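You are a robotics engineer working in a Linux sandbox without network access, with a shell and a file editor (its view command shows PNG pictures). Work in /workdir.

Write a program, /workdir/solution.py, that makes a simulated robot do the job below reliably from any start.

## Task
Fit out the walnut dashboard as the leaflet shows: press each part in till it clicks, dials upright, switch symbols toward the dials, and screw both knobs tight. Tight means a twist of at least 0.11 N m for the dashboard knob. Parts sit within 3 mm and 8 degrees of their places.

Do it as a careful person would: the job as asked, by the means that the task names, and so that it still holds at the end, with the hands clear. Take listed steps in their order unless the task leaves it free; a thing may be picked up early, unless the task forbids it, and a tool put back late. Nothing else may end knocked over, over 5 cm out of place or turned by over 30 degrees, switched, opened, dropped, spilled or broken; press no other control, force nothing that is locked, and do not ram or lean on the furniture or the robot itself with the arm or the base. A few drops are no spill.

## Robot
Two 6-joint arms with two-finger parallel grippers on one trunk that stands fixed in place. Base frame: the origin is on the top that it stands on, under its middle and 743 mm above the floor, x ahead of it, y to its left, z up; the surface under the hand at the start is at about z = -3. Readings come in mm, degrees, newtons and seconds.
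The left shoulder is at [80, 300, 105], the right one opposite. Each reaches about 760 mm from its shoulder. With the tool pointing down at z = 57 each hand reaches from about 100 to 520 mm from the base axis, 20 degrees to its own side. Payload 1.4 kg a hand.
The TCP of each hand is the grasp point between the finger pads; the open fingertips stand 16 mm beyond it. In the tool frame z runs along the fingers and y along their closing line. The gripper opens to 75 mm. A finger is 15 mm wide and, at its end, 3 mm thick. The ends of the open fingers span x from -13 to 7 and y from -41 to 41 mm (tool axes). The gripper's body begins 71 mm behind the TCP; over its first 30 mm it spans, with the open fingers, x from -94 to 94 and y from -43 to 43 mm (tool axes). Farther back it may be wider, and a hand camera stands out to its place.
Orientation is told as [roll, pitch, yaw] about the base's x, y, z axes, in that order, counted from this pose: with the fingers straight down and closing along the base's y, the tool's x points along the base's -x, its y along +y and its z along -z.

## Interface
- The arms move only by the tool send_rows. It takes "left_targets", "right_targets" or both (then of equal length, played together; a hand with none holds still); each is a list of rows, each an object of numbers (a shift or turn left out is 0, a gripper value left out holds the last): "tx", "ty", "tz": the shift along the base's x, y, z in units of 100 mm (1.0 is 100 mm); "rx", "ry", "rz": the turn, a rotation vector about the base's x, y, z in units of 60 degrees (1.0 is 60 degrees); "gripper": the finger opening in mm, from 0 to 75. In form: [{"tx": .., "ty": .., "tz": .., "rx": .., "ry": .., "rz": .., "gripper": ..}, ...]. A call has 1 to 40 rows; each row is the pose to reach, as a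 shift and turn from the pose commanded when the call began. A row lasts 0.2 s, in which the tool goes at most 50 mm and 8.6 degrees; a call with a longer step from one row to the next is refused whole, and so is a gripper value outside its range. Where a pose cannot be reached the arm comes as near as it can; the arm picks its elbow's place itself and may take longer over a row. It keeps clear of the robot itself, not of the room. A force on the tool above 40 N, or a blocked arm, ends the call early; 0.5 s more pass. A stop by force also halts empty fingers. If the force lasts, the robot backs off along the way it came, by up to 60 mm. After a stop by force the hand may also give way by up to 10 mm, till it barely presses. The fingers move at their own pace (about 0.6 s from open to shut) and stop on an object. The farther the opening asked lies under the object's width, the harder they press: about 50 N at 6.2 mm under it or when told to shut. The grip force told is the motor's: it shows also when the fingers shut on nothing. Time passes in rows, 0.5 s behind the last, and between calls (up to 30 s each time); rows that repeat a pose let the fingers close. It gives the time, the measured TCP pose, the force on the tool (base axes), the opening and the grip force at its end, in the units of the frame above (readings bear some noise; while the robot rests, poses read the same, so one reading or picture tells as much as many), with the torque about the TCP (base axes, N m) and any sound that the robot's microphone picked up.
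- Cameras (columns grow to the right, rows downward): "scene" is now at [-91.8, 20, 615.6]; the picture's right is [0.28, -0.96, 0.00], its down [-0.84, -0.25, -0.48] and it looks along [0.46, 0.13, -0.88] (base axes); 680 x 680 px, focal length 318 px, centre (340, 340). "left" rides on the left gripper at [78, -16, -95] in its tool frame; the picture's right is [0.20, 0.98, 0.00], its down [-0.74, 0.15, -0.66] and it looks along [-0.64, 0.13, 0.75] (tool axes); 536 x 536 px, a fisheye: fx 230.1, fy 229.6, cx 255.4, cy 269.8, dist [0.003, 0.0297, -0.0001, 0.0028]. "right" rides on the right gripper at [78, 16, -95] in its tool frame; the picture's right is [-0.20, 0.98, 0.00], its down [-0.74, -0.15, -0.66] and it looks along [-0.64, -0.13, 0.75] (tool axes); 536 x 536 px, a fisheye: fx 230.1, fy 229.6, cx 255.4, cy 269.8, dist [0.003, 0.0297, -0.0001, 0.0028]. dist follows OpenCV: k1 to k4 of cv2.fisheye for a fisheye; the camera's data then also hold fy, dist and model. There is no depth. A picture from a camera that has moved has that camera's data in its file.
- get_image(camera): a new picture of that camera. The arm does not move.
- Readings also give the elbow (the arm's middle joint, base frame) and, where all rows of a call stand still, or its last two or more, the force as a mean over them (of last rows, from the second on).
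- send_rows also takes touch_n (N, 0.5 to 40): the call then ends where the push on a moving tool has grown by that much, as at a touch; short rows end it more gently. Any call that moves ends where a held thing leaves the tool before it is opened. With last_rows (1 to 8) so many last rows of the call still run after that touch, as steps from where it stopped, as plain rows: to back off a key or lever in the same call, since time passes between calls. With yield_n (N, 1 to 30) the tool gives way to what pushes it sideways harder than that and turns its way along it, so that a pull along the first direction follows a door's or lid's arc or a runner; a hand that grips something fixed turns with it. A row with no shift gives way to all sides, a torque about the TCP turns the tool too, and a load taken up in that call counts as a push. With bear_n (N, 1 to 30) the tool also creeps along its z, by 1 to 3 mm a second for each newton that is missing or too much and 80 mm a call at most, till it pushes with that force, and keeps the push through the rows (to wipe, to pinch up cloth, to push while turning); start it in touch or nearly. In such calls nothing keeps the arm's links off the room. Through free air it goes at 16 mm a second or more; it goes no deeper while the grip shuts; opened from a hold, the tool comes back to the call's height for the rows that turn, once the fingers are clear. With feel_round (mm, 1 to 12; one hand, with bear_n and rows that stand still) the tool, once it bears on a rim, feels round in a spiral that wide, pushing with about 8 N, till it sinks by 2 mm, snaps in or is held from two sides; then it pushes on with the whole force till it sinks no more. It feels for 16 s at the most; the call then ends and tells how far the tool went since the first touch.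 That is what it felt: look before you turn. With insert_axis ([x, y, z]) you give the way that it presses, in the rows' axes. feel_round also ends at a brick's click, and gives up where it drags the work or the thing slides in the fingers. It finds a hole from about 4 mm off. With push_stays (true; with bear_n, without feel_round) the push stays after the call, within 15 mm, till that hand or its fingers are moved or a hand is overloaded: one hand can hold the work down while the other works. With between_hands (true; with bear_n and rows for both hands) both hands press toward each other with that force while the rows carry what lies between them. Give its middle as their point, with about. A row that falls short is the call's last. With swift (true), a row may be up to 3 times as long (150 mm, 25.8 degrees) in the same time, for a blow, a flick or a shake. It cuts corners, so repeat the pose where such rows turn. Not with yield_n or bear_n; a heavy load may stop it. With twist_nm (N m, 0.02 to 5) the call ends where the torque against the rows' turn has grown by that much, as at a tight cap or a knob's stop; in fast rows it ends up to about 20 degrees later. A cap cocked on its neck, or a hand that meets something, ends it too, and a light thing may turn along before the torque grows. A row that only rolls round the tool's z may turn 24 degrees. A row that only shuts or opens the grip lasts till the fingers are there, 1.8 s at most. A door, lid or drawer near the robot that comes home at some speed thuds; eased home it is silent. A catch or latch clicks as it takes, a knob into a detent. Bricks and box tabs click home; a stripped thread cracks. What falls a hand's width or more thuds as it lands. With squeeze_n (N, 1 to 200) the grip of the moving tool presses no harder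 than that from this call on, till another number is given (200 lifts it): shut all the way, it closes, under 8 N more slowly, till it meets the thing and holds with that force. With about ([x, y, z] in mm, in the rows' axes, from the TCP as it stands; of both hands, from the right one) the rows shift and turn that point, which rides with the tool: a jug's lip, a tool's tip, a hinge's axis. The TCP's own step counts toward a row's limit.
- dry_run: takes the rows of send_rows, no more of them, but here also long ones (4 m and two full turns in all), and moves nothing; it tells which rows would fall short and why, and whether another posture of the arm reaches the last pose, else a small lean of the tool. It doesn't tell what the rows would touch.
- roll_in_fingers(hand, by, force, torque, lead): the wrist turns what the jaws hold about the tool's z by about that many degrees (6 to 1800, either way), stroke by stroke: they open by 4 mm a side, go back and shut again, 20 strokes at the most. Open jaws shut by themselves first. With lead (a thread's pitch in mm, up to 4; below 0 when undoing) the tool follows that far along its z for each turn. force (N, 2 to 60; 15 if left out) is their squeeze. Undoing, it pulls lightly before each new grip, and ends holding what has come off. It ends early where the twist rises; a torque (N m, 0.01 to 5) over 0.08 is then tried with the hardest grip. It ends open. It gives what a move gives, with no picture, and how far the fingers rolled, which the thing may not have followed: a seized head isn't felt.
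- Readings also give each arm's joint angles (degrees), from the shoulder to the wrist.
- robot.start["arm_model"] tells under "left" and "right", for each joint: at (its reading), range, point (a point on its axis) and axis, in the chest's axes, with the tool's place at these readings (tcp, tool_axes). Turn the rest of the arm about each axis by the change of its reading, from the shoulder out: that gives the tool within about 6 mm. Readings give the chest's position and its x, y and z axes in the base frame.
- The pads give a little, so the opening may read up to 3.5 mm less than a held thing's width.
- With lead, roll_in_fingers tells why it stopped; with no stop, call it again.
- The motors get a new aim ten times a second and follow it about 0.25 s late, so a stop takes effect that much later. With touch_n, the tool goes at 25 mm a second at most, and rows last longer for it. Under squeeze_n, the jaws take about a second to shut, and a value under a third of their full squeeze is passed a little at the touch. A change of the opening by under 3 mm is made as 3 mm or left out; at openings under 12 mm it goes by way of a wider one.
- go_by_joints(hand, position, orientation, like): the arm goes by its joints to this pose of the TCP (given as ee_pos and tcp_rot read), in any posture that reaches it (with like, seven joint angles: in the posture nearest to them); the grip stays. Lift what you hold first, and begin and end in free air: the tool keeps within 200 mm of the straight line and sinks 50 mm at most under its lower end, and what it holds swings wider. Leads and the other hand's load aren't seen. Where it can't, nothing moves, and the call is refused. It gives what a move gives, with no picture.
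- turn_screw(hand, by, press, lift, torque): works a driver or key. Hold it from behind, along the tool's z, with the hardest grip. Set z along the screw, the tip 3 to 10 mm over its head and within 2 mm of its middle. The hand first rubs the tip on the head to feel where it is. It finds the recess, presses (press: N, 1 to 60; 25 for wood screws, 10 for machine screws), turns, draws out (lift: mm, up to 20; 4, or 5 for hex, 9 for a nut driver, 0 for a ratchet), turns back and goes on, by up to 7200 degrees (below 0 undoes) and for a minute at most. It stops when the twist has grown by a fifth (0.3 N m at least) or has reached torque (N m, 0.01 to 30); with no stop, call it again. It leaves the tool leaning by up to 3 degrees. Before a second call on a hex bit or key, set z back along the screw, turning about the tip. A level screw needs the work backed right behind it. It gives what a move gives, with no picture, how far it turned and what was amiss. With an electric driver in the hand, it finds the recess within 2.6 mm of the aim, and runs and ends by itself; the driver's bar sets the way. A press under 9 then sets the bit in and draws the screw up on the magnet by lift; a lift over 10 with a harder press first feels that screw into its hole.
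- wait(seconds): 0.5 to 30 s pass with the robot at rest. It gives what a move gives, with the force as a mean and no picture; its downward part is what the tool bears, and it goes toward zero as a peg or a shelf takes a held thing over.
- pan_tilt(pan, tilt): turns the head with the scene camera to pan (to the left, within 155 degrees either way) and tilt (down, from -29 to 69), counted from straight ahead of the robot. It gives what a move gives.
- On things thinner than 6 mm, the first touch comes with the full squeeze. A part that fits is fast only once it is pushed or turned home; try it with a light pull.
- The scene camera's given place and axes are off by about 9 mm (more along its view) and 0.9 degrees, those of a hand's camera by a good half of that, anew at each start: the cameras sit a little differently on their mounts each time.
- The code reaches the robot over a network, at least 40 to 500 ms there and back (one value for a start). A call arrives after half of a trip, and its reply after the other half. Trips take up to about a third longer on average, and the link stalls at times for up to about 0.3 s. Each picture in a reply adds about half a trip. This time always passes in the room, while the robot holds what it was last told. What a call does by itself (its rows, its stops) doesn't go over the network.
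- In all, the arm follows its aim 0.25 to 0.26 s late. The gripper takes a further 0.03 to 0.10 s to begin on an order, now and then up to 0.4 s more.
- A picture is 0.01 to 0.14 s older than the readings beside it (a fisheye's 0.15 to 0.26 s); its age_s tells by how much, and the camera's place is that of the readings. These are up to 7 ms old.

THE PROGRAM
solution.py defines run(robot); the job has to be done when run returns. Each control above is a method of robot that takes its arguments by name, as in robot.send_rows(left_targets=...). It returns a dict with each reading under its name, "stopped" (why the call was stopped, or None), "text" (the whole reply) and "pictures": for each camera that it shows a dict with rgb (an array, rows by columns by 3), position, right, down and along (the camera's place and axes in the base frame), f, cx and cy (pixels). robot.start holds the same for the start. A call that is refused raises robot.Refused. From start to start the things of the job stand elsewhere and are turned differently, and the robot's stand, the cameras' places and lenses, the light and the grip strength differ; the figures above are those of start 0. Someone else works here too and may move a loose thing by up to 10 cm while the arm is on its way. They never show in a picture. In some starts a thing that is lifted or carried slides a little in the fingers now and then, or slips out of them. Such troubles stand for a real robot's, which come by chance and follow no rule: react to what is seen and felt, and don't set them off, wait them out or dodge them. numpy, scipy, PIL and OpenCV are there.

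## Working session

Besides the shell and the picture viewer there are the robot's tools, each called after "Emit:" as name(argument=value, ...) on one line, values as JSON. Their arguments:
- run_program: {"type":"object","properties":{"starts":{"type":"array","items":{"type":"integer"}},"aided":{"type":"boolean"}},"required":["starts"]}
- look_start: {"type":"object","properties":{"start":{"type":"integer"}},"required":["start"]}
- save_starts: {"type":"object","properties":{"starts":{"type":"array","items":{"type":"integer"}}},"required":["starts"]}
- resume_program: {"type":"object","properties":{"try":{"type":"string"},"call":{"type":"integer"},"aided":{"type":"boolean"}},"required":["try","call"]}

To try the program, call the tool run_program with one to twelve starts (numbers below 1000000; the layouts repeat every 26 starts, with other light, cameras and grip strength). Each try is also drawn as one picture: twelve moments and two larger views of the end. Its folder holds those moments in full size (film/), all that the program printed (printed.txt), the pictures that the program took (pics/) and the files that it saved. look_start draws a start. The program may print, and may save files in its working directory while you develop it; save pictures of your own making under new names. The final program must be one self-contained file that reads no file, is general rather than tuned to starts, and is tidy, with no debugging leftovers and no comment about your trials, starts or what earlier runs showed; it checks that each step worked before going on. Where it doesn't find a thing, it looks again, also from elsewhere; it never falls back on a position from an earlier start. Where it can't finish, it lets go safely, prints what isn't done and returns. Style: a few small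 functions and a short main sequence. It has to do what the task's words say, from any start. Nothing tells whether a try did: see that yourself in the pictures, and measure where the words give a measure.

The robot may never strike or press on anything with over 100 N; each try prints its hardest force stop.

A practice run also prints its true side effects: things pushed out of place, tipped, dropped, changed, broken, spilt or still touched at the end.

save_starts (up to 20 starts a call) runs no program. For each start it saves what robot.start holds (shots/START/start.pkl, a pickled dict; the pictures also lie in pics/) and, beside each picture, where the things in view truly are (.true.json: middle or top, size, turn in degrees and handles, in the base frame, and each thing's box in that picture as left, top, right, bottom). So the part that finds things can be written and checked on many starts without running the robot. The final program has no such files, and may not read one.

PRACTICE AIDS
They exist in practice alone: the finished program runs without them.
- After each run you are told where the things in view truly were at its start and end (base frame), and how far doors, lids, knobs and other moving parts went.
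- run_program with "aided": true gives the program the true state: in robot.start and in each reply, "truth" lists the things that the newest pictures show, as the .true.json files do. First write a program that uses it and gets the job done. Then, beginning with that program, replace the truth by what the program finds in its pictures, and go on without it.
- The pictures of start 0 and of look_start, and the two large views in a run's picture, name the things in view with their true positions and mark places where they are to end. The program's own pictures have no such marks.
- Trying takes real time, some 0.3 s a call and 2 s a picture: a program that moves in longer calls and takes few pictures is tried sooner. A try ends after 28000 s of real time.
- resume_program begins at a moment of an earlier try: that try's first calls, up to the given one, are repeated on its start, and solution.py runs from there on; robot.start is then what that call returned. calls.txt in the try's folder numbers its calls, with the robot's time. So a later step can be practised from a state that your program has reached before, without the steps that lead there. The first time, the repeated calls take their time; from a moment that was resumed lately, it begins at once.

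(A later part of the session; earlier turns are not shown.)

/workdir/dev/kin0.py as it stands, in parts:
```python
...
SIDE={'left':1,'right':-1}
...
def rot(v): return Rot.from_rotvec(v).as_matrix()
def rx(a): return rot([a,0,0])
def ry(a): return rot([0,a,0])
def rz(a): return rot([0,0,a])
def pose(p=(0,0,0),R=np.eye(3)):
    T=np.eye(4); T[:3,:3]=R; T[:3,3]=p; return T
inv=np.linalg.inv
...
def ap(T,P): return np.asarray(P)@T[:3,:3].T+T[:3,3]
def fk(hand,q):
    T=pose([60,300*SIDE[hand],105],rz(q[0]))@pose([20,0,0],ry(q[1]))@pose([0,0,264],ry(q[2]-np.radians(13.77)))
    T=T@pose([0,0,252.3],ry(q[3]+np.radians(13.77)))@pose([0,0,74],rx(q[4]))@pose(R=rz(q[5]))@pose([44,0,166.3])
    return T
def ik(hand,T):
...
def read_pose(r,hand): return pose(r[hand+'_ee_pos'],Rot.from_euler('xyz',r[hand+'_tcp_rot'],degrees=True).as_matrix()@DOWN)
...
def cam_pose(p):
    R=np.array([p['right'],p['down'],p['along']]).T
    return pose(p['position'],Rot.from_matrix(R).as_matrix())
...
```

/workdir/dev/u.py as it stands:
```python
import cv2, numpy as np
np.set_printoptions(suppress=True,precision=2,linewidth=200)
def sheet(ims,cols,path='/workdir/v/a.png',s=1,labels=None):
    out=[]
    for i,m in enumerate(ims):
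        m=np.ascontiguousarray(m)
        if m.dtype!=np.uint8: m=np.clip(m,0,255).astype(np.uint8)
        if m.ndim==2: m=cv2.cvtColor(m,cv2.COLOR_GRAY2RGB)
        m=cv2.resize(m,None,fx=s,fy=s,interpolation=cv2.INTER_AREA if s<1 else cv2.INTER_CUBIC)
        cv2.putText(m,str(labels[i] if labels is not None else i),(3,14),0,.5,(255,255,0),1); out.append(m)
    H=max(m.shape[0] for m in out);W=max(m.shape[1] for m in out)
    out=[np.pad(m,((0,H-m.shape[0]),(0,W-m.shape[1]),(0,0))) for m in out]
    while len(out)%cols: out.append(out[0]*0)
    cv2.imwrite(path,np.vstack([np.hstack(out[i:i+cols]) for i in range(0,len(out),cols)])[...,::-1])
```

View /workdir/v/mos005_start5.png

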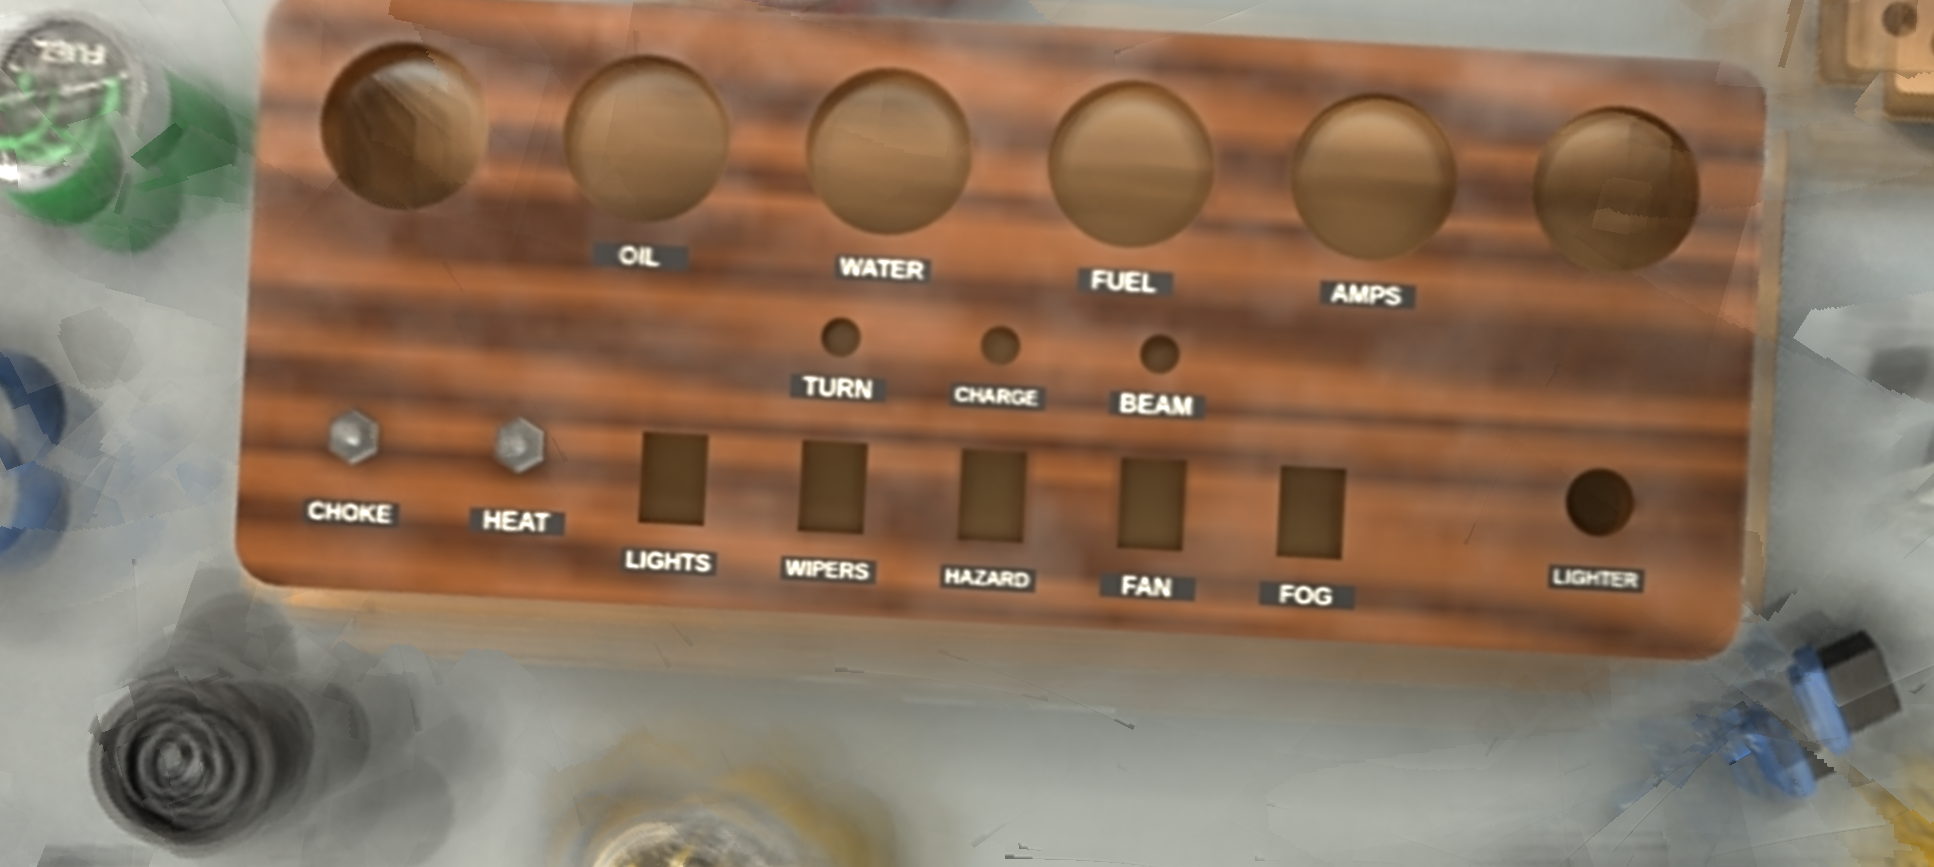

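```bash
cd /workdir/dev; cat > ba3.py <<'E'
import sys
from kin0 import *; from u import *
from scipy.optimize import least_squares
def chain(hand,q,dl=np.zeros(3)):
    J=[pose([60,300*SIDE[hand],105],rz(q[0])),pose([20,0,0],ry(q[1])),pose([0,0,264+dl[0]],ry(q[2]-np.radians(13.77))),pose([0,0,252.3+dl[1]],ry(q[3]+np.radians(13.77))),pose([0,0,74+dl[2]],rx(q[4])),pose(R=rz(q[5])),pose([44,0,166.3])]
    out=[];T=np.eye(4)
    for j in J: T=T@j; out.append(T)
    return out
AX=[2,1,1,1,0,2]
def grav(hand,q):
    F=chain(hand,q); M=[(1,1.47,[0,0,130]),(2,.98,[0,0,130]),(3,.47,[0,0,60]),(4,.4,[0,0,35]),(5,.6,[5,0,70])]
    return np.array([sum(np.cross(ap(F[k],c)-F[j][:3,3],[0,0,-9.81*m])@F[j][:3,AX[j]] for k,m,c in M if k>=j)/1000 for j in range(6)])
def ex(v): return pose(v[:3],rot(np.radians(v[3:])))
if __name__=='__main__':
  for name in sys.argv[1:]:
    L=pickle.load(open(f'../runs/{name}/log.pkl','rb')); C,B,P=pickle.load(open(f'ba_{name}.pkl','rb'))
    X={}
    for h in SIDE:
        A=np.array([inv(read_pose(l['r'],h))@cam_pose(l['pic']) for l in L if l['hand']==h]); X[h]=pose(A[:,:3,3].mean(0),Rot.from_matrix(A[:,:3,:3]).mean().as_matrix()); print(X[h][:3,3],Rot.from_matrix(X[h][:3,:3]).as_rotvec(degrees=True),A[:,:3,3].std(0))
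    Q=np.array([ik(l['hand'],cam_pose(l['pic'])@inv(X[l['hand']])) for l in L]); G=np.array([grav(l['hand'],q) for l,q in zip(L,Q)])
    Qc=np.array([ik(l['hand'],l['cmd']) for l in L]); Dir=np.sign(Qc-np.array([l['q0'] for l in L]))
    print('read-cmd',np.degrees(Q-Qc).mean(0),np.degrees(Q-Qc).std(0),np.degrees((Q-Qc)*Dir).mean(0))
    Cb=inv(B)@C
    groups=dict(off=6,cam=6,grav=6,gsign=6,dir=6,base=6,gain=6,len=3,sin=6,cos=6)
    def fit(use):
        def unpack(x):
            o={};k=7
            for h in SIDE:
                for g,n in groups.items():
                    if g in use: o[h,g]=x[k:k+n];k+=n
                    else: o[h,g]=np.zeros(n)
            return o
        def res(x):
            o=unpack(x); Bt=B@ex(x[:6]); r=[]
            for i,l in enumerate(L):
                h=l['hand']; q=Q[i]+np.radians(o[h,'off']+o[h,'grav']*G[i]+o[h,'gsign']*np.tanh(G[i]/.05)+o[h,'dir']*Dir[i]+o[h,'gain']*Q[i]+o[h,'sin']*np.sin(Q[i])+o[h,'cos']*np.cos(Q[i]))
                b=pose([60,300*SIDE[h],0]); M=b@ex(o[h,'base'])@inv(b)@chain(h,q,o[h,'len'])[-1]@ex(o[h,'cam'])@X[h]
                c=Cb[i].copy(); c[:3,3]*=1+x[6]/100; c=Bt@c
                r.append(np.r_[c[:3,3]-M[:3,3],3*Rot.from_matrix(c[:3,:3]@M[:3,:3].T).as_rotvec(degrees=True)])
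            return np.r_[np.ravel(r),x[7:]*.05]
        s=least_squares(res,np.zeros(7+2*sum(groups[g] for g in use)),max_nfev=4); r=s.fun[:600].reshape(-1,6); Bt=B@ex(s.x[:6])
        print(name,use,'rms',r.std(0)/[1,1,1,3,3,3],'scale',s.x[6].round(2),'z',Bt[2,3].round(1),np.degrees(Bt[:2,2]))
        o=unpack(s.x)
        for g in use: print('    ',g,o['left',g],o['right',g])
    fit(['off','cam']); fit(['off','cam','grav','gsign','dir']); fit(['off','cam','grav','gsign','dir','base','gain','len'])
E
export OMP_NUM_THREADS=1; time (python3 ba3.py 005_start5 >o1 & python3 ba3.py 005_start11 >o2; wait); cat o1 o2
```

```text
[ 78.29 -17.22 -94.67] [-34.38 -27.93  74.7 ] [0.18 0.16 0.16]
[ 77.78  17.19 -93.96] [-29.46 -36.24  96.84] [0.2  0.2  0.18]
read-cmd [ 0.02  0.03 -0.01  0.02 -0.    0.02] [0.19 0.28 0.35 0.29 0.34 0.29] [-0.13 -0.2  -0.2  -0.14 -0.29 -0.18]
005_start5 ['off', 'cam'] rms [2.7  2.32 2.29 0.45 0.34 0.18] scale 1.48 z 82.9 [0.64 0.99]
     off [-0.3  -0.01 -0.66  2.48 -1.06 -0.52] [ 0.87 -0.96 -0.75 -0.48  1.86  1.28]
     cam [-0.09  0.72 -0.5  -0.5  -0.19 -1.08] [-2.73  1.62 -0.41  0.43  0.19  0.03]
005_start5 ['off', 'cam', 'grav', 'gsign', 'dir'] rms [2.54 2.05 1.9  0.42 0.28 0.22] scale 1.49 z 82.9 [0.89 0.97]
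     off [-0.31  0.32 -0.13  2.58 -0.99 -0.39] [ 0.85 -0.56  0.02 -0.16  1.39  1.4 ]
     cam [-0.1   0.93 -0.7  -0.39 -0.11 -1.1 ] [-2.52  1.9  -0.26  0.35  0.57 -0.06]
     grav [ 0.   -0.03 -0.19  0.4  -0.06 -0.03] [-0.    0.07 -0.21 -0.28  0.3  -0.03]
     gsign [ 0.    0.32 -0.13  0.25  0.05 -0.61] [ 0.   -0.56  0.02  0.26  0.93 -0.51]
     dir [-0.17  0.01  0.09 -0.02 -0.08 -0.02] [-0.11 -0.06 -0.09 -0.19  0.1  -0.17]
005_start5 ['off', 'cam', 'grav', 'gsign', 'dir', 'base', 'gain', 'len'] rms [1.68 1.66 1.46 0.37 0.28 0.23] scale 1.97 z 83.7 [-0.49  1.11]
     off [-0.2   0.08 -0.15  1.13 -1.04 -0.01] [ 0.05 -0.16  0.37 -0.09  1.15  1.59]
     cam [-0.43  0.94 -0.79 -0.24  0.04 -0.72] [-2.58  1.93  0.08  0.37  0.77  0.11]
     grav [-0.   -0.02 -0.13  0.43 -0.07 -0.01] [ 0.    0.   -0.02 -0.4   0.36 -0.03]
     gsign [-0.    0.08 -0.15  0.24  0.1  -0.29] [-0.   -0.16  0.37  0.16  0.76 -0.54]
     dir [-0.11  0.01  0.05 -0.1  -0.04 -0.1 ] [-0.19  0.   -0.03 -0.19  0.09 -0.07]
     base [ 0.1  -0.33  0.45  0.25 -0.67 -0.2 ] [-0.51 -0.51  0.36 -0.49 -1.93  0.06]
     gain [-0.13 -0.03  0.27  0.87  0.05  0.14] [ 0.33 -0.03 -0.59 -0.51 -0.5  -0.33]
     len [ 0.45  0.32 -0.54] [-0.11 -0.43  0.08]
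[ 78.31 -17.2  -94.71] [-34.39 -27.98  74.79] [0.24 0.2  0.22]
[ 77.78  17.22 -94.01] [-29.53 -36.19  96.93] [0.19 0.19 0.18]
read-cmd [ 0.04 -0.04  0.09 -0.02 -0.01  0.05] [0.19 0.3  0.35 0.34 0.29 0.29] [-0.13 -0.24 -0.25 -0.21 -0.25 -0.2 ]
005_start11 ['off', 'cam'] rms [3.27 2.37 2.09 0.46 0.44 0.32] scale 3.41 z 85.4 [ 0.6  -0.43]
     off [ 0.04 -0.55 -0.26  0.46  0.99 -0.31] [ 0.5  -0.61 -1.4   0.99 -0.76 -1.28]
     cam [-1.99 -0.24  0.66  0.04  0.44 -0.12] [-2.3  -0.24 -1.34 -0.34  0.44 -1.09]
005_start11 ['off', 'cam', 'grav', 'gsign', 'dir'] rms [3.13 2.06 1.66 0.41 0.39 0.33] scale 3.5 z 85.5 [ 0.85 -0.38]
     off [ 0.11 -0.36  0.12  0.47  1.28 -0.27] [ 0.58 -0.14 -0.09  1.35 -1.04 -1.31]
     cam [-2.01 -0.19  0.58  0.13  0.53 -0.12] [-2.01 -0.28 -1.17 -0.46  0.73 -1.1 ]
     grav [-0.    0.04 -0.13  0.17 -0.1  -0.03] [-0.    0.01 -0.37  0.27  0.21 -0.02]
     gsign [-0.   -0.36  0.12  0.32  0.35 -0.62] [ 0.   -0.14 -0.09  0.24  0.65 -0.35]
     dir [-0.18 -0.02 -0.14 -0.1  -0.02 -0.13] [-0.15  0.    0.08 -0.26  0.03 -0.17]
005_start11 ['off', 'cam', 'grav', 'gsign', 'dir', 'base', 'gain', 'len'] rms [2.54 1.8  1.45 0.37 0.43 0.29] scale 3.53 z 86.2 [-0.24 -0.2 ]
     off [ 0.17 -0.18  0.25 -0.02  1.25 -0.28] [-0.   -0.07 -0.04  0.58 -1.16 -1.31]
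     cam [-2.09 -0.2   0.4   0.17  0.85 -0.13] [-1.78 -0.22 -0.8  -0.5   0.91 -1.14]
     grav [-0.   -0.04  0.21  0.01  0.03 -0.03] [-0.   -0.   -0.47  0.17  0.13 -0.01]
     gsign [ 0.   -0.18  0.25  0.24  0.36 -0.55] [-0.   -0.07 -0.04  0.23  0.48 -0.26]
     dir [-0.17  0.01 -0.06 -0.09 -0.04 -0.07] [-0.21  0.    0.02 -0.31  0.04 -0.1 ]
     base [-0.26  0.1   0.14  0.2  -0.86  0.17] [-0.31  0.4   0.61 -0.53 -1.03 -0.  ]
     gain [ 0.09  0.   -0.85 -0.11  0.05 -0.15] [ 0.42 -0.11  0.5   0.22 -0.3  -0.29]
     len [-0.16 -0.4   0.14] [ 0.5  -0.   -0.35]
real	0m9.428s
user	0m18.548s
sys	0m0.144s
```

```bash
cd /workdir/dev; cat >> u.py <<'E'
def plot(x,y,c=None,w=320,h=200,yl=None,t=''):
    im=np.full((h,w,3),255,np.uint8); x=np.asarray(x,float);y=np.asarray(y,float)
    x0,x1=x.min(),x.max()+1e-9; y0,y1=yl or (y.min(),y.max()+1e-9)
    f=lambda a,b:(int(10+(a-x0)/(x1-x0)*(w-20)),int(h-15-(b-y0)/(y1-y0)*(h-30)))
    cv2.line(im,f(x0,0),f(x1,0),(200,200,200)); cv2.rectangle(im,(0,0),(w-1,h-1),(0,0,0))
    for i in range(len(x)): cv2.circle(im,f(x[i],y[i]),2,(255,0,0) if c is not None and c[i]>0 else (0,0,255),-1)
    cv2.putText(im,f'{t} x {x0:.1f}..{x1:.1f} y {y0:.1f}..{y1:.1f}',(3,h-3),0,.4,(0,0,0)); return im
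E
cat > ba4.py <<'E'
from ba3 import *
ims=[]
for name in sys.argv[1:]:
    L=pickle.load(open(f'../runs/{name}/log.pkl','rb')); C,B,P=pickle.load(open(f'ba_{name}.pkl','rb'))
    X={'left':ex(np.r_[78.3,-17.2,-94.7,-34.39,-27.95,74.75]),'right':ex(np.r_[77.78,17.2,-94,-29.5,-36.2,96.9])}
    Q=np.array([ik(l['hand'],cam_pose(l['pic'])@inv(X[l['hand']])) for l in L]); G=np.array([grav(l['hand'],q) for l,q in zip(L,Q)])
    Qc=np.array([ik(l['hand'],l['cmd']) for l in L]); Dir=np.sign(Qc-np.array([l['q0'] for l in L])); Cb=inv(B)@C
    for h,I in (('left',range(50)),('right',range(50,100))):
        def parts(x):
            r=[]
            for i in I:
                M=fk(h,Q[i]+np.radians(x[7:13]))@ex(x[13:19])@X[h]
                c=Cb[i].copy(); c[:3,3]*=1+x[6]/100; c=B@ex(x[:6])@c
                Tt=c@inv(ex(x[13:19])@X[h]); Tm=fk(h,Q[i]+np.radians(x[7:13]))
                r.append(np.r_[Tt[:3,3]-Tm[:3,3],5*Rot.from_matrix(c[:3,:3]@M[:3,:3].T).as_rotvec(degrees=True),np.degrees(ik(h,Tt)-Q[i]) if ik(h,Tt) is not None else np.zeros(6),Tm[:3,3]])
            return np.array(r)
        s=least_squares(lambda x:np.r_[parts(x)[:,:6].ravel(),x[7:]*.1],np.zeros(19),max_nfev=4); r=parts(s.x); print(s.x,r.std(0))
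        ims+=[plot(np.degrees(Q[I,j]),r[:,6+j]-r[:,6+j].mean(),Dir[I,j],yl=(-2,2),t=f'q{j+1}') for j in range(6)]
        ims+=[plot(r[:,12+(j+k)%3],r[:,j],yl=(-8,8),t=f'e{j} vs {(j+k)%3}') for k in (0,1) for j in range(3)]
sheet(ims,6)
E
python3 ba4.py 005_start5 005_start11
```

```text
[-1.1   2.05 -1.49 -0.11 -0.46 -0.55  2.73 -0.44 -0.38 -0.69  2.83 -1.    0.1  -0.77  1.55 -1.9  -0.43 -0.1  -1.08] [ 1.38  1.11  1.    1.41  1.2   0.94  0.21  0.37  0.75  0.48  0.31  0.37 45.61 56.28 20.06]
[ 1.47  1.51 -0.36  1.14  0.06 -0.24  0.77  0.59 -1.12 -0.05 -0.69  1.36  1.52 -4.36  2.24 -0.85 -0.14 -0.03 -0.18] [ 3.11  2.65  2.39  0.47  0.83  0.8   0.72  0.6   0.91  0.53  0.23  0.76 39.15 57.01 22.53]
[ 0.42 -0.99 -0.28 -0.42 -0.71 -0.03  3.96  0.37 -0.74 -0.02  0.53  1.82 -0.06 -4.04 -0.32  0.7   0.09  0.26  0.19] [ 2.6   1.71  1.8   0.69  0.87  0.66  0.39  0.52  0.95  0.62  0.2   0.4  46.3  56.71 19.74]
[ 0.35 -0.32 -1.1   0.3  -1.06  1.17  2.33  0.75 -0.59 -1.05  1.08 -1.18 -1.56 -3.87  0.09 -1.61 -0.38 -0.27 -1.65] [ 3.6   2.65  1.78  1.2   0.91  0.79  0.56  0.75  0.97  0.76  0.2   0.68 39.57 55.18 22.99]
```

View /workdir/v/a.png

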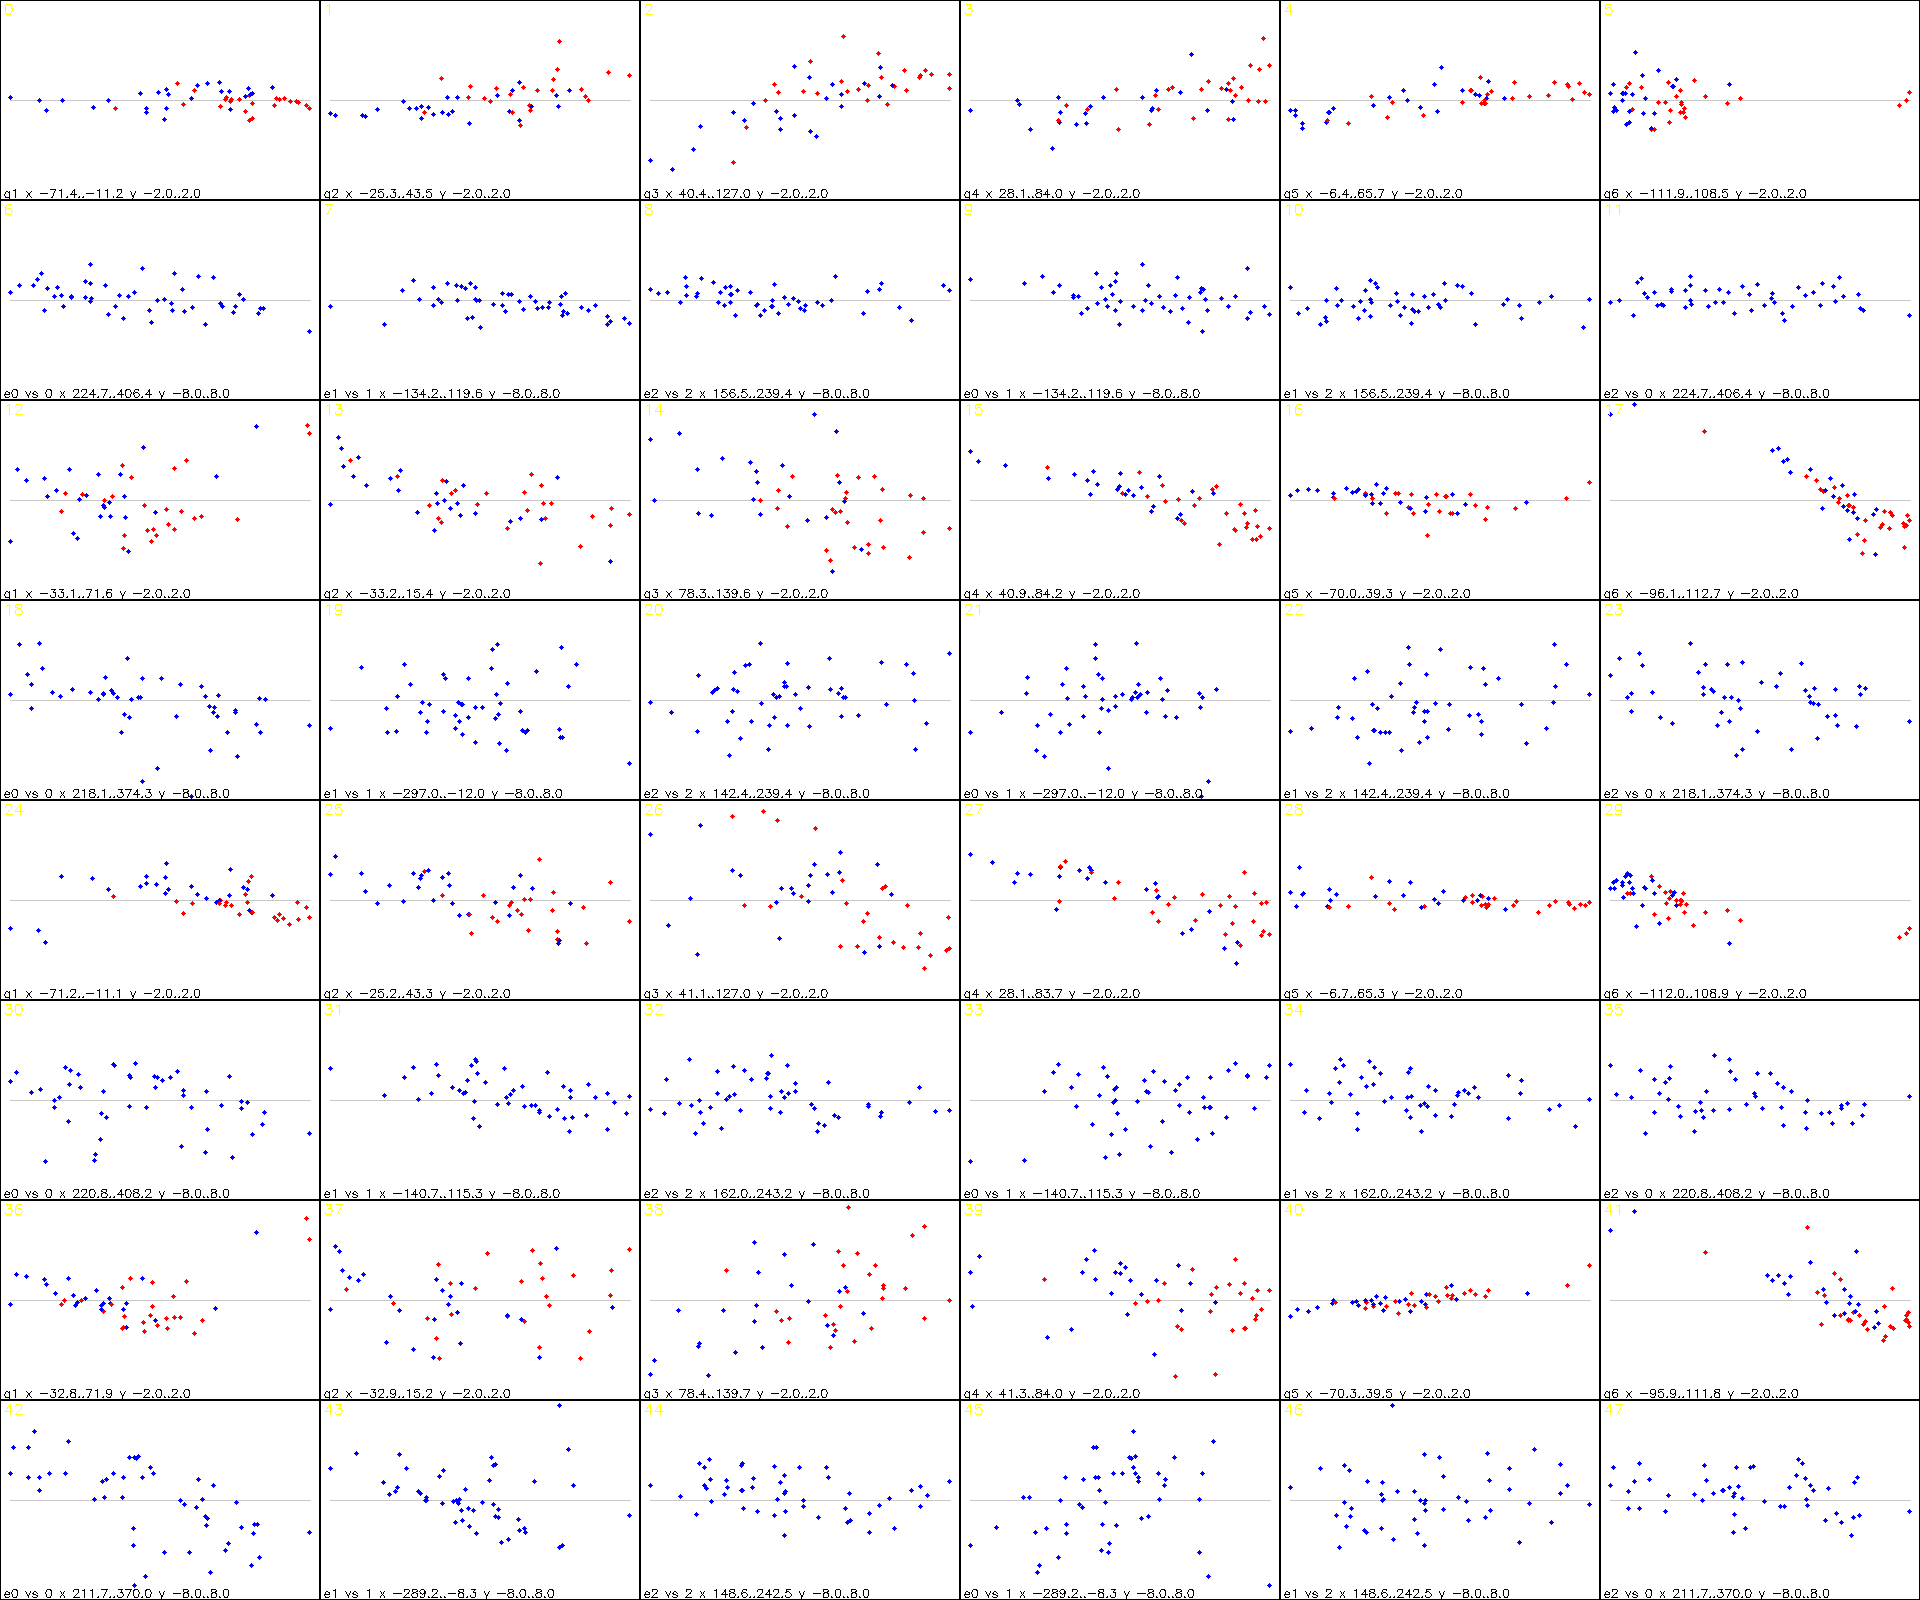

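```bash
cd /workdir/dev; cat > ba5.py <<'E'
from ba3 import *
X={'left':ex(np.r_[78.3,-17.2,-94.7,-34.39,-27.95,74.75]),'right':ex(np.r_[77.78,17.2,-94,-29.5,-36.2,96.9])}
for name in sys.argv[1:]:
    L=pickle.load(open(f'../runs/{name}/log.pkl','rb')); C,B,P=pickle.load(open(f'ba_{name}.pkl','rb'))
    Q=np.array([ik(l['hand'],cam_pose(l['pic'])@inv(X[l['hand']])) for l in L]); G=np.array([grav(l['hand'],q) for l,q in zip(L,Q)])
    Qc=np.array([ik(l['hand'],l['cmd']) for l in L]); Dir=np.sign(Qc-np.array([l['q0'] for l in L])); Cb=inv(B)@C
    groups=dict(off=6,roff=6,cam=6,grav=6,gsign=6,dir=6,lag=6,base=6,gain=6,len=3,wrot=3,rgrav=6)
    def fit(use):
        def unpack(x):
            o={};k=7
            for h in SIDE:
                for g,n in groups.items():
                    if g in use: o[h,g]=x[k:k+n];k+=n
                    else: o[h,g]=np.zeros(n)
            return o
        def res(x):
            o=unpack(x); Bt=B@ex(x[:6]); r=[]
            for i,l in enumerate(L):
                h=l['hand']; q=Q[i]+np.radians(o[h,'off']+o[h,'grav']*G[i]+o[h,'gsign']*np.tanh(G[i]/.05)+o[h,'dir']*Dir[i]+o[h,'gain']*Q[i])+o[h,'lag']*(Qc[i]-Q[i])
                b=pose([60,300*SIDE[h],0]); T=chain(h,q,o[h,'len'])[-1]; T[:3,:3]=rot(np.radians(o[h,'wrot']))@fk(h,q+np.radians(o[h,'roff']+o[h,'rgrav']*G[i]))[:3,:3]
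                E=ex(o[h,'cam'])@X[h]; M=b@ex(o[h,'base'])@inv(b)@T
                c=Cb[i].copy(); c[:3,3]*=1+x[6]/100; c=Bt@c@inv(E)
                r.append(np.r_[c[:3,3]-M[:3,3],3*Rot.from_matrix(c[:3,:3]@M[:3,:3].T).as_rotvec(degrees=True)])
            return np.r_[np.ravel(r),x[7:]*.1]
        s=least_squares(res,np.zeros(7+2*sum(groups[g] for g in use)),method='lm',max_nfev=500); r=s.fun[:600].reshape(-1,6); Bt=B@ex(s.x[:6])
        print(name,use,'rms',r.std(0)/[1,1,1,3,3,3],'scale',s.x[6].round(2),'z',Bt[2,3].round(1),np.degrees(Bt[:2,2]))
        o=unpack(s.x)
        for g in use: print('    ',g,o['left',g],o['right',g])
    fit(['off','cam']);fit(['off','cam','roff']); fit(['off','cam','wrot']); fit(['off','cam','roff','wrot','grav','gsign','dir'])
E
export OMP_NUM_THREADS=1; time (python3 ba5.py 005_start5 >o1 & python3 ba5.py 005_start11 >o2; wait); cat o1 o2
```

```text
005_start5 ['off', 'cam'] rms [0.59 0.66 0.52 0.12 0.18 0.17] scale 4.47 z 69.7 [0.78 0.15]
     off [ 1.2   0.55  0.61  2.09 -1.42  2.7 ] [ 1.93  0.25 -0.29 -1.77  1.34  1.53]
     cam [-0.06  0.33 -7.32 -0.38 -0.39 -3.31] [-6.61  6.26  3.2  -0.12 -0.05 -0.13]
005_start5 ['off', 'cam', 'roff'] rms [0.56 0.59 0.48 0.12 0.18 0.16] scale 4.47 z 68.2 [0.76 0.15]
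     off [ 1.17  0.87  0.56  2.47 -1.55  4.84] [ 2.08  0.29 -0.04 -2.06  1.37  1.53]
     cam [-0.12 -1.28 -8.05 -0.44 -0.34 -2.77] [-6.53  6.26  3.51 -0.16 -0.09 -0.03]
     roff [ 0.12 -0.27 -0.27 -0.27  0.07 -2.77] [ 0.07 -0.   -0.01 -0.   -0.04 -0.03]
005_start5 ['off', 'cam', 'wrot'] rms [0.56 0.64 0.47 0.08 0.18 0.15] scale 4.47 z 69.5 [0.62 0.19]
     off [ 1.27  0.61  0.63  2.26 -1.28  2.94] [ 1.97  0.13 -0.18 -1.97  1.27  1.62]
     cam [-0.25  0.21 -7.51 -0.49 -0.36 -3.81] [-6.57  6.17  3.59 -0.18 -0.02 -0.12]
     wrot [-0.11 -0.68 -0.07] [-0.2   0.04  0.16]
005_start5 ['off', 'cam', 'roff', 'wrot', 'grav', 'gsign', 'dir'] rms [0.31 0.28 0.31 0.06 0.09 0.07] scale 4.2 z 66.6 [0.98 0.13]
     off [ 1.15  0.32  0.75  2.04 -1.18  1.05] [ 2.16  0.09  0.27 -2.25  1.41  2.91]
     cam [-0.13  1.79 -6.94 -0.46 -0.33 -1.02] [-6.2   5.35  3.41 -0.19  0.02 -0.7 ]
     roff [-0.01 -0.08 -0.08 -0.08  0.21 -1.02] [ 0.01 -0.09 -0.09 -0.09 -0.2  -0.7 ]
     wrot [-0.17 -0.6  -0.01] [0.05 0.16 0.01]
     grav [ 0.    0.03 -0.13  0.37  0.8   0.02] [ 0.    0.05 -0.05  0.19  0.43  0.14]
     gsign [0.   0.32 0.75 0.14 0.12 0.04] [ 0.    0.09  0.27  0.1   0.15 -0.18]
     dir [-0.11 -0.02 -0.01 -0.01 -0.01 -0.04] [-0.12  0.   -0.01 -0.01 -0.02 -0.01]
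005_start11 ['off', 'cam'] rms [0.54 0.61 0.48 0.11 0.16 0.14] scale 6.76 z 70.2 [1.01 0.14]
     off [ 0.66  0.45  0.45 -0.82  2.05  1.43] [-0.49  0.63 -0.36  0.22 -1.09 -2.26]
     cam [-5.9  -2.4   3.45  0.    0.1  -1.3 ] [-7.06  1.87 -5.1  -0.32 -0.59 -1.45]
005_start11 ['off', 'cam', 'roff'] rms [0.56 0.58 0.46 0.11 0.17 0.13] scale 6.71 z 69.6 [0.95 0.2 ]
     off [ 0.6   0.53  0.51 -0.73  1.96  2.64] [-0.46  0.65 -0.22  0.14 -1.19 -2.67]
     cam [-5.91 -3.33  3.16 -0.02  0.13 -1.26] [-7.18  2.   -5.03 -0.33 -0.56 -0.53]
     roff [ 0.12 -0.11 -0.11 -0.11  0.09 -1.26] [-0.   -0.04 -0.04 -0.04  0.2  -0.53]
005_start11 ['off', 'cam', 'wrot'] rms [0.54 0.61 0.47 0.08 0.16 0.14] scale 6.74 z 70.8 [0.87 0.28]
     off [ 0.69  0.36  0.56 -0.85  2.13  1.56] [-0.52  0.5  -0.37  0.19 -1.27 -2.23]
     cam [-6.   -2.43  3.43 -0.02  0.15 -1.51] [-7.17  1.72 -4.8  -0.35 -0.54 -1.29]
     wrot [-0.04 -0.25  0.01] [-0.43 -0.08  0.19]
005_start11 ['off', 'cam', 'roff', 'wrot', 'grav', 'gsign', 'dir'] rms [0.25 0.24 0.21 0.05 0.07 0.04] scale 6.47 z 67.8 [1.22 0.13]
     off [ 0.54  0.12  0.45 -1.05  2.17 -0.38] [-0.36  0.25  0.3  -0.15 -1.16 -1.24]
     cam [-5.89 -1.06  3.87 -0.01  0.15  0.2 ] [-6.84  1.17 -4.99 -0.4  -0.45 -1.12]
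     roff [ 0.06 -0.06 -0.06 -0.06  0.2   0.2 ] [ 0.04 -0.1  -0.1  -0.1  -0.08 -1.12]
     wrot [-0.01 -0.12  0.06] [-0.    0.06  0.04]
     grav [ 0.    0.05 -0.02  0.27  0.56 -0.07] [ 0.    0.05 -0.1   0.41  0.52  0.17]
     gsign [ 0.    0.12  0.45  0.07  0.09 -0.1 ] [0.   0.25 0.3  0.12 0.18 0.04]
     dir [-0.11 -0.01 -0.01 -0.02 -0.   -0.02] [-0.12 -0.01 -0.02 -0.01 -0.   -0.01]
real	0m27.460s
user	0m52.295s
sys	0m0.160s
```

```bash
cd /workdir/dev; cat > pm.py <<'E'
from kin0 import *; from u import *
from scipy.ndimage import map_coordinates, gaussian_filter
from scipy.optimize import minimize
im=cv2.imread('../v/mos005_start5.png')[...,::-1].astype(float)
a=np.array([403.,126]); b=np.array([1616.,188]); eu=(b-a)/380; ev=np.array([eu[1],-eu[0]]); o=(a+b)/2-52*ev
g=np.stack([gaussian_filter(im[...,c],1) for c in range(3)])
def S(P): Q=o+P[...,:1]*eu+P[...,1:]*ev; return np.stack([map_coordinates(c,[Q[...,1],Q[...,0]],order=1) for c in g],-1)
t=np.linspace(0,2*np.pi,60,endpoint=False); N=np.c_[np.cos(t),np.sin(t)]
def circ(x): P=x[:2]+N*x[2]/2; return -np.mean((S(P+.4*N)-S(P-.4*N))@[1,-1,0])
s=np.linspace(-.45,.45,15); RN=np.repeat([[1,0],[-1,0],[0,1],[0,-1]],15,0); RP=RN*.5+np.tile(s,4)[:,None]*abs(RN[:,::-1])
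def rect(x,sg=1): P=x[:2]+RP*x[2:]; return -sg*np.mean((S(P+.4*RN)-S(P-.4*RN))@[1,-1,0])
def fit(f,x,*a): x=np.array(x,float); print(x,minimize(f,x,args=a,method='Nelder-Mead',options=dict(initial_simplex=x+np.vstack([0*x,np.eye(len(x))]))).x)
U=lambda p:np.linalg.solve(np.c_[eu,ev],np.array(p)-o).round(1)
for u in (-190,-114,-38,38,114,190): fit(circ,[u,52,52])
for p in [(840,337),(1000,345),(1160,353)]: fit(circ,[*U(p),12.5])
fit(circ,[*U((1599,502)),21.5])
for p in [(353,436),(519,444)]: fit(circ,[*U(p),16.5])
for p in [(674,479),(833,487),(992,495),(1152,503),(1311,511)]: fit(rect,[*U(p),21,29])
for p in [(640,257),(883,269),(1125,282),(1368,294),(838,388),(998,396),(1157,404),(351,513),(517,521),(669,562),(828,570),(988,578),(1147,587),(1307,595),(1596,578)]: fit(rect,[*U(p),30,8])
fit(rect,[0,-2,470,190],-1)
E
python3 pm.py
python3 -c "
from u import *; import pickle
L=pickle.load(open('../runs/005_start11/log.pkl','rb'))
o=[]
for i in (1,9,59):
  m=L[i]['pic']['rgb'][:360].astype(float); o+=[m,(m[...,0]-m[...,1])*3+40,(m[...,0]-m[...,2])*2+40]
sheet(o,3,s=1.2)
"
```

```text
[-190.   52.   52.] [-189.9    51.35   51.43]
[-114.   52.   52.] [-113.59   52.82   52.9 ]
[-38.  52.  52.] [-37.78  51.9   52.36]
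[38. 52. 52.] [37.98 51.7  52.13]
[114.  52.  52.] [114.57  52.86  54.09]
[190.  52.  52.] [190.    51.34  52.53]
[-50.1  -6.9  12.5] [-50.03  -6.83  11.95]
[ 0.  -6.9 12.5] [ 0.01 -7.08 11.98]
[50.2 -6.8 12.5] [49.95 -7.14 12.04]
[189.7 -46.4  21.5] [189.68 -46.2   21.12]
[-200.7  -45.7   16.5] [-200.42  -45.69   15.92]
[-148.7  -45.5   16.5] [-148.35  -45.75   15.84]
[-99.7 -54.   21.   29. ] [-100.    -53.9    20.54   28.38]
[-49.9 -53.9  21.   29. ] [-50.04 -54.13  20.5   28.7 ]
[ -0.1 -53.9  21.   29. ] [ -0.08 -54.1   20.49  28.48]
[ 50.1 -53.8  21.   29. ] [ 49.87 -54.09  20.8   28.44]
[ 99.9 -53.8  21.   29. ] [ 99.83 -54.02  20.46  28.77]
[-113.9   14.9   30.     8. ] [-113.95   15.1    30.07    7.41]
[-37.7  15.   30.    8. ] [-37.92  15.1   29.93   7.33]
[38.1 14.8 30.   8. ] [38.06 15.   29.83  7.19]
[114.2  14.9  30.    8. ] [114.03  14.87  29.76   7.15]
[-49.9 -22.9  30.    8. ] [-50.   -23.03  29.93   7.21]
[  0.2 -22.9  30.    8. ] [ -0.07 -22.98  29.87   7.48]
[ 50.  -22.8  30.    8. ] [ 49.94 -23.18  29.98   7.3 ]
[-200.1  -69.8   30.     8. ] [-200.2   -69.6    29.98    7.58]
[-148.1  -69.6   30.     8. ] [-148.13  -69.76   29.81    6.95]
[-99.9 -80.   30.    8. ] [-100.16  -79.74   30.08    7.49]
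[-50.1 -79.9  30.    8. ] [-50.11 -79.79  29.89   7.14]
[  0.  -79.9  30.    8. ] [ -0.15 -79.98  29.93   7.08]
[ 49.8 -80.2  30.    8. ] [ 49.86 -80.1   29.78   7.31]
[100.  -80.1  30.    8. ] [ 99.87 -80.13  29.83   7.5 ]
[190.  -70.2  30.    8. ] [189.92 -70.33  29.76   7.12]
[  0.  -2. 470. 190.] [ -0.2   -3.01 471.5  192.87]
```

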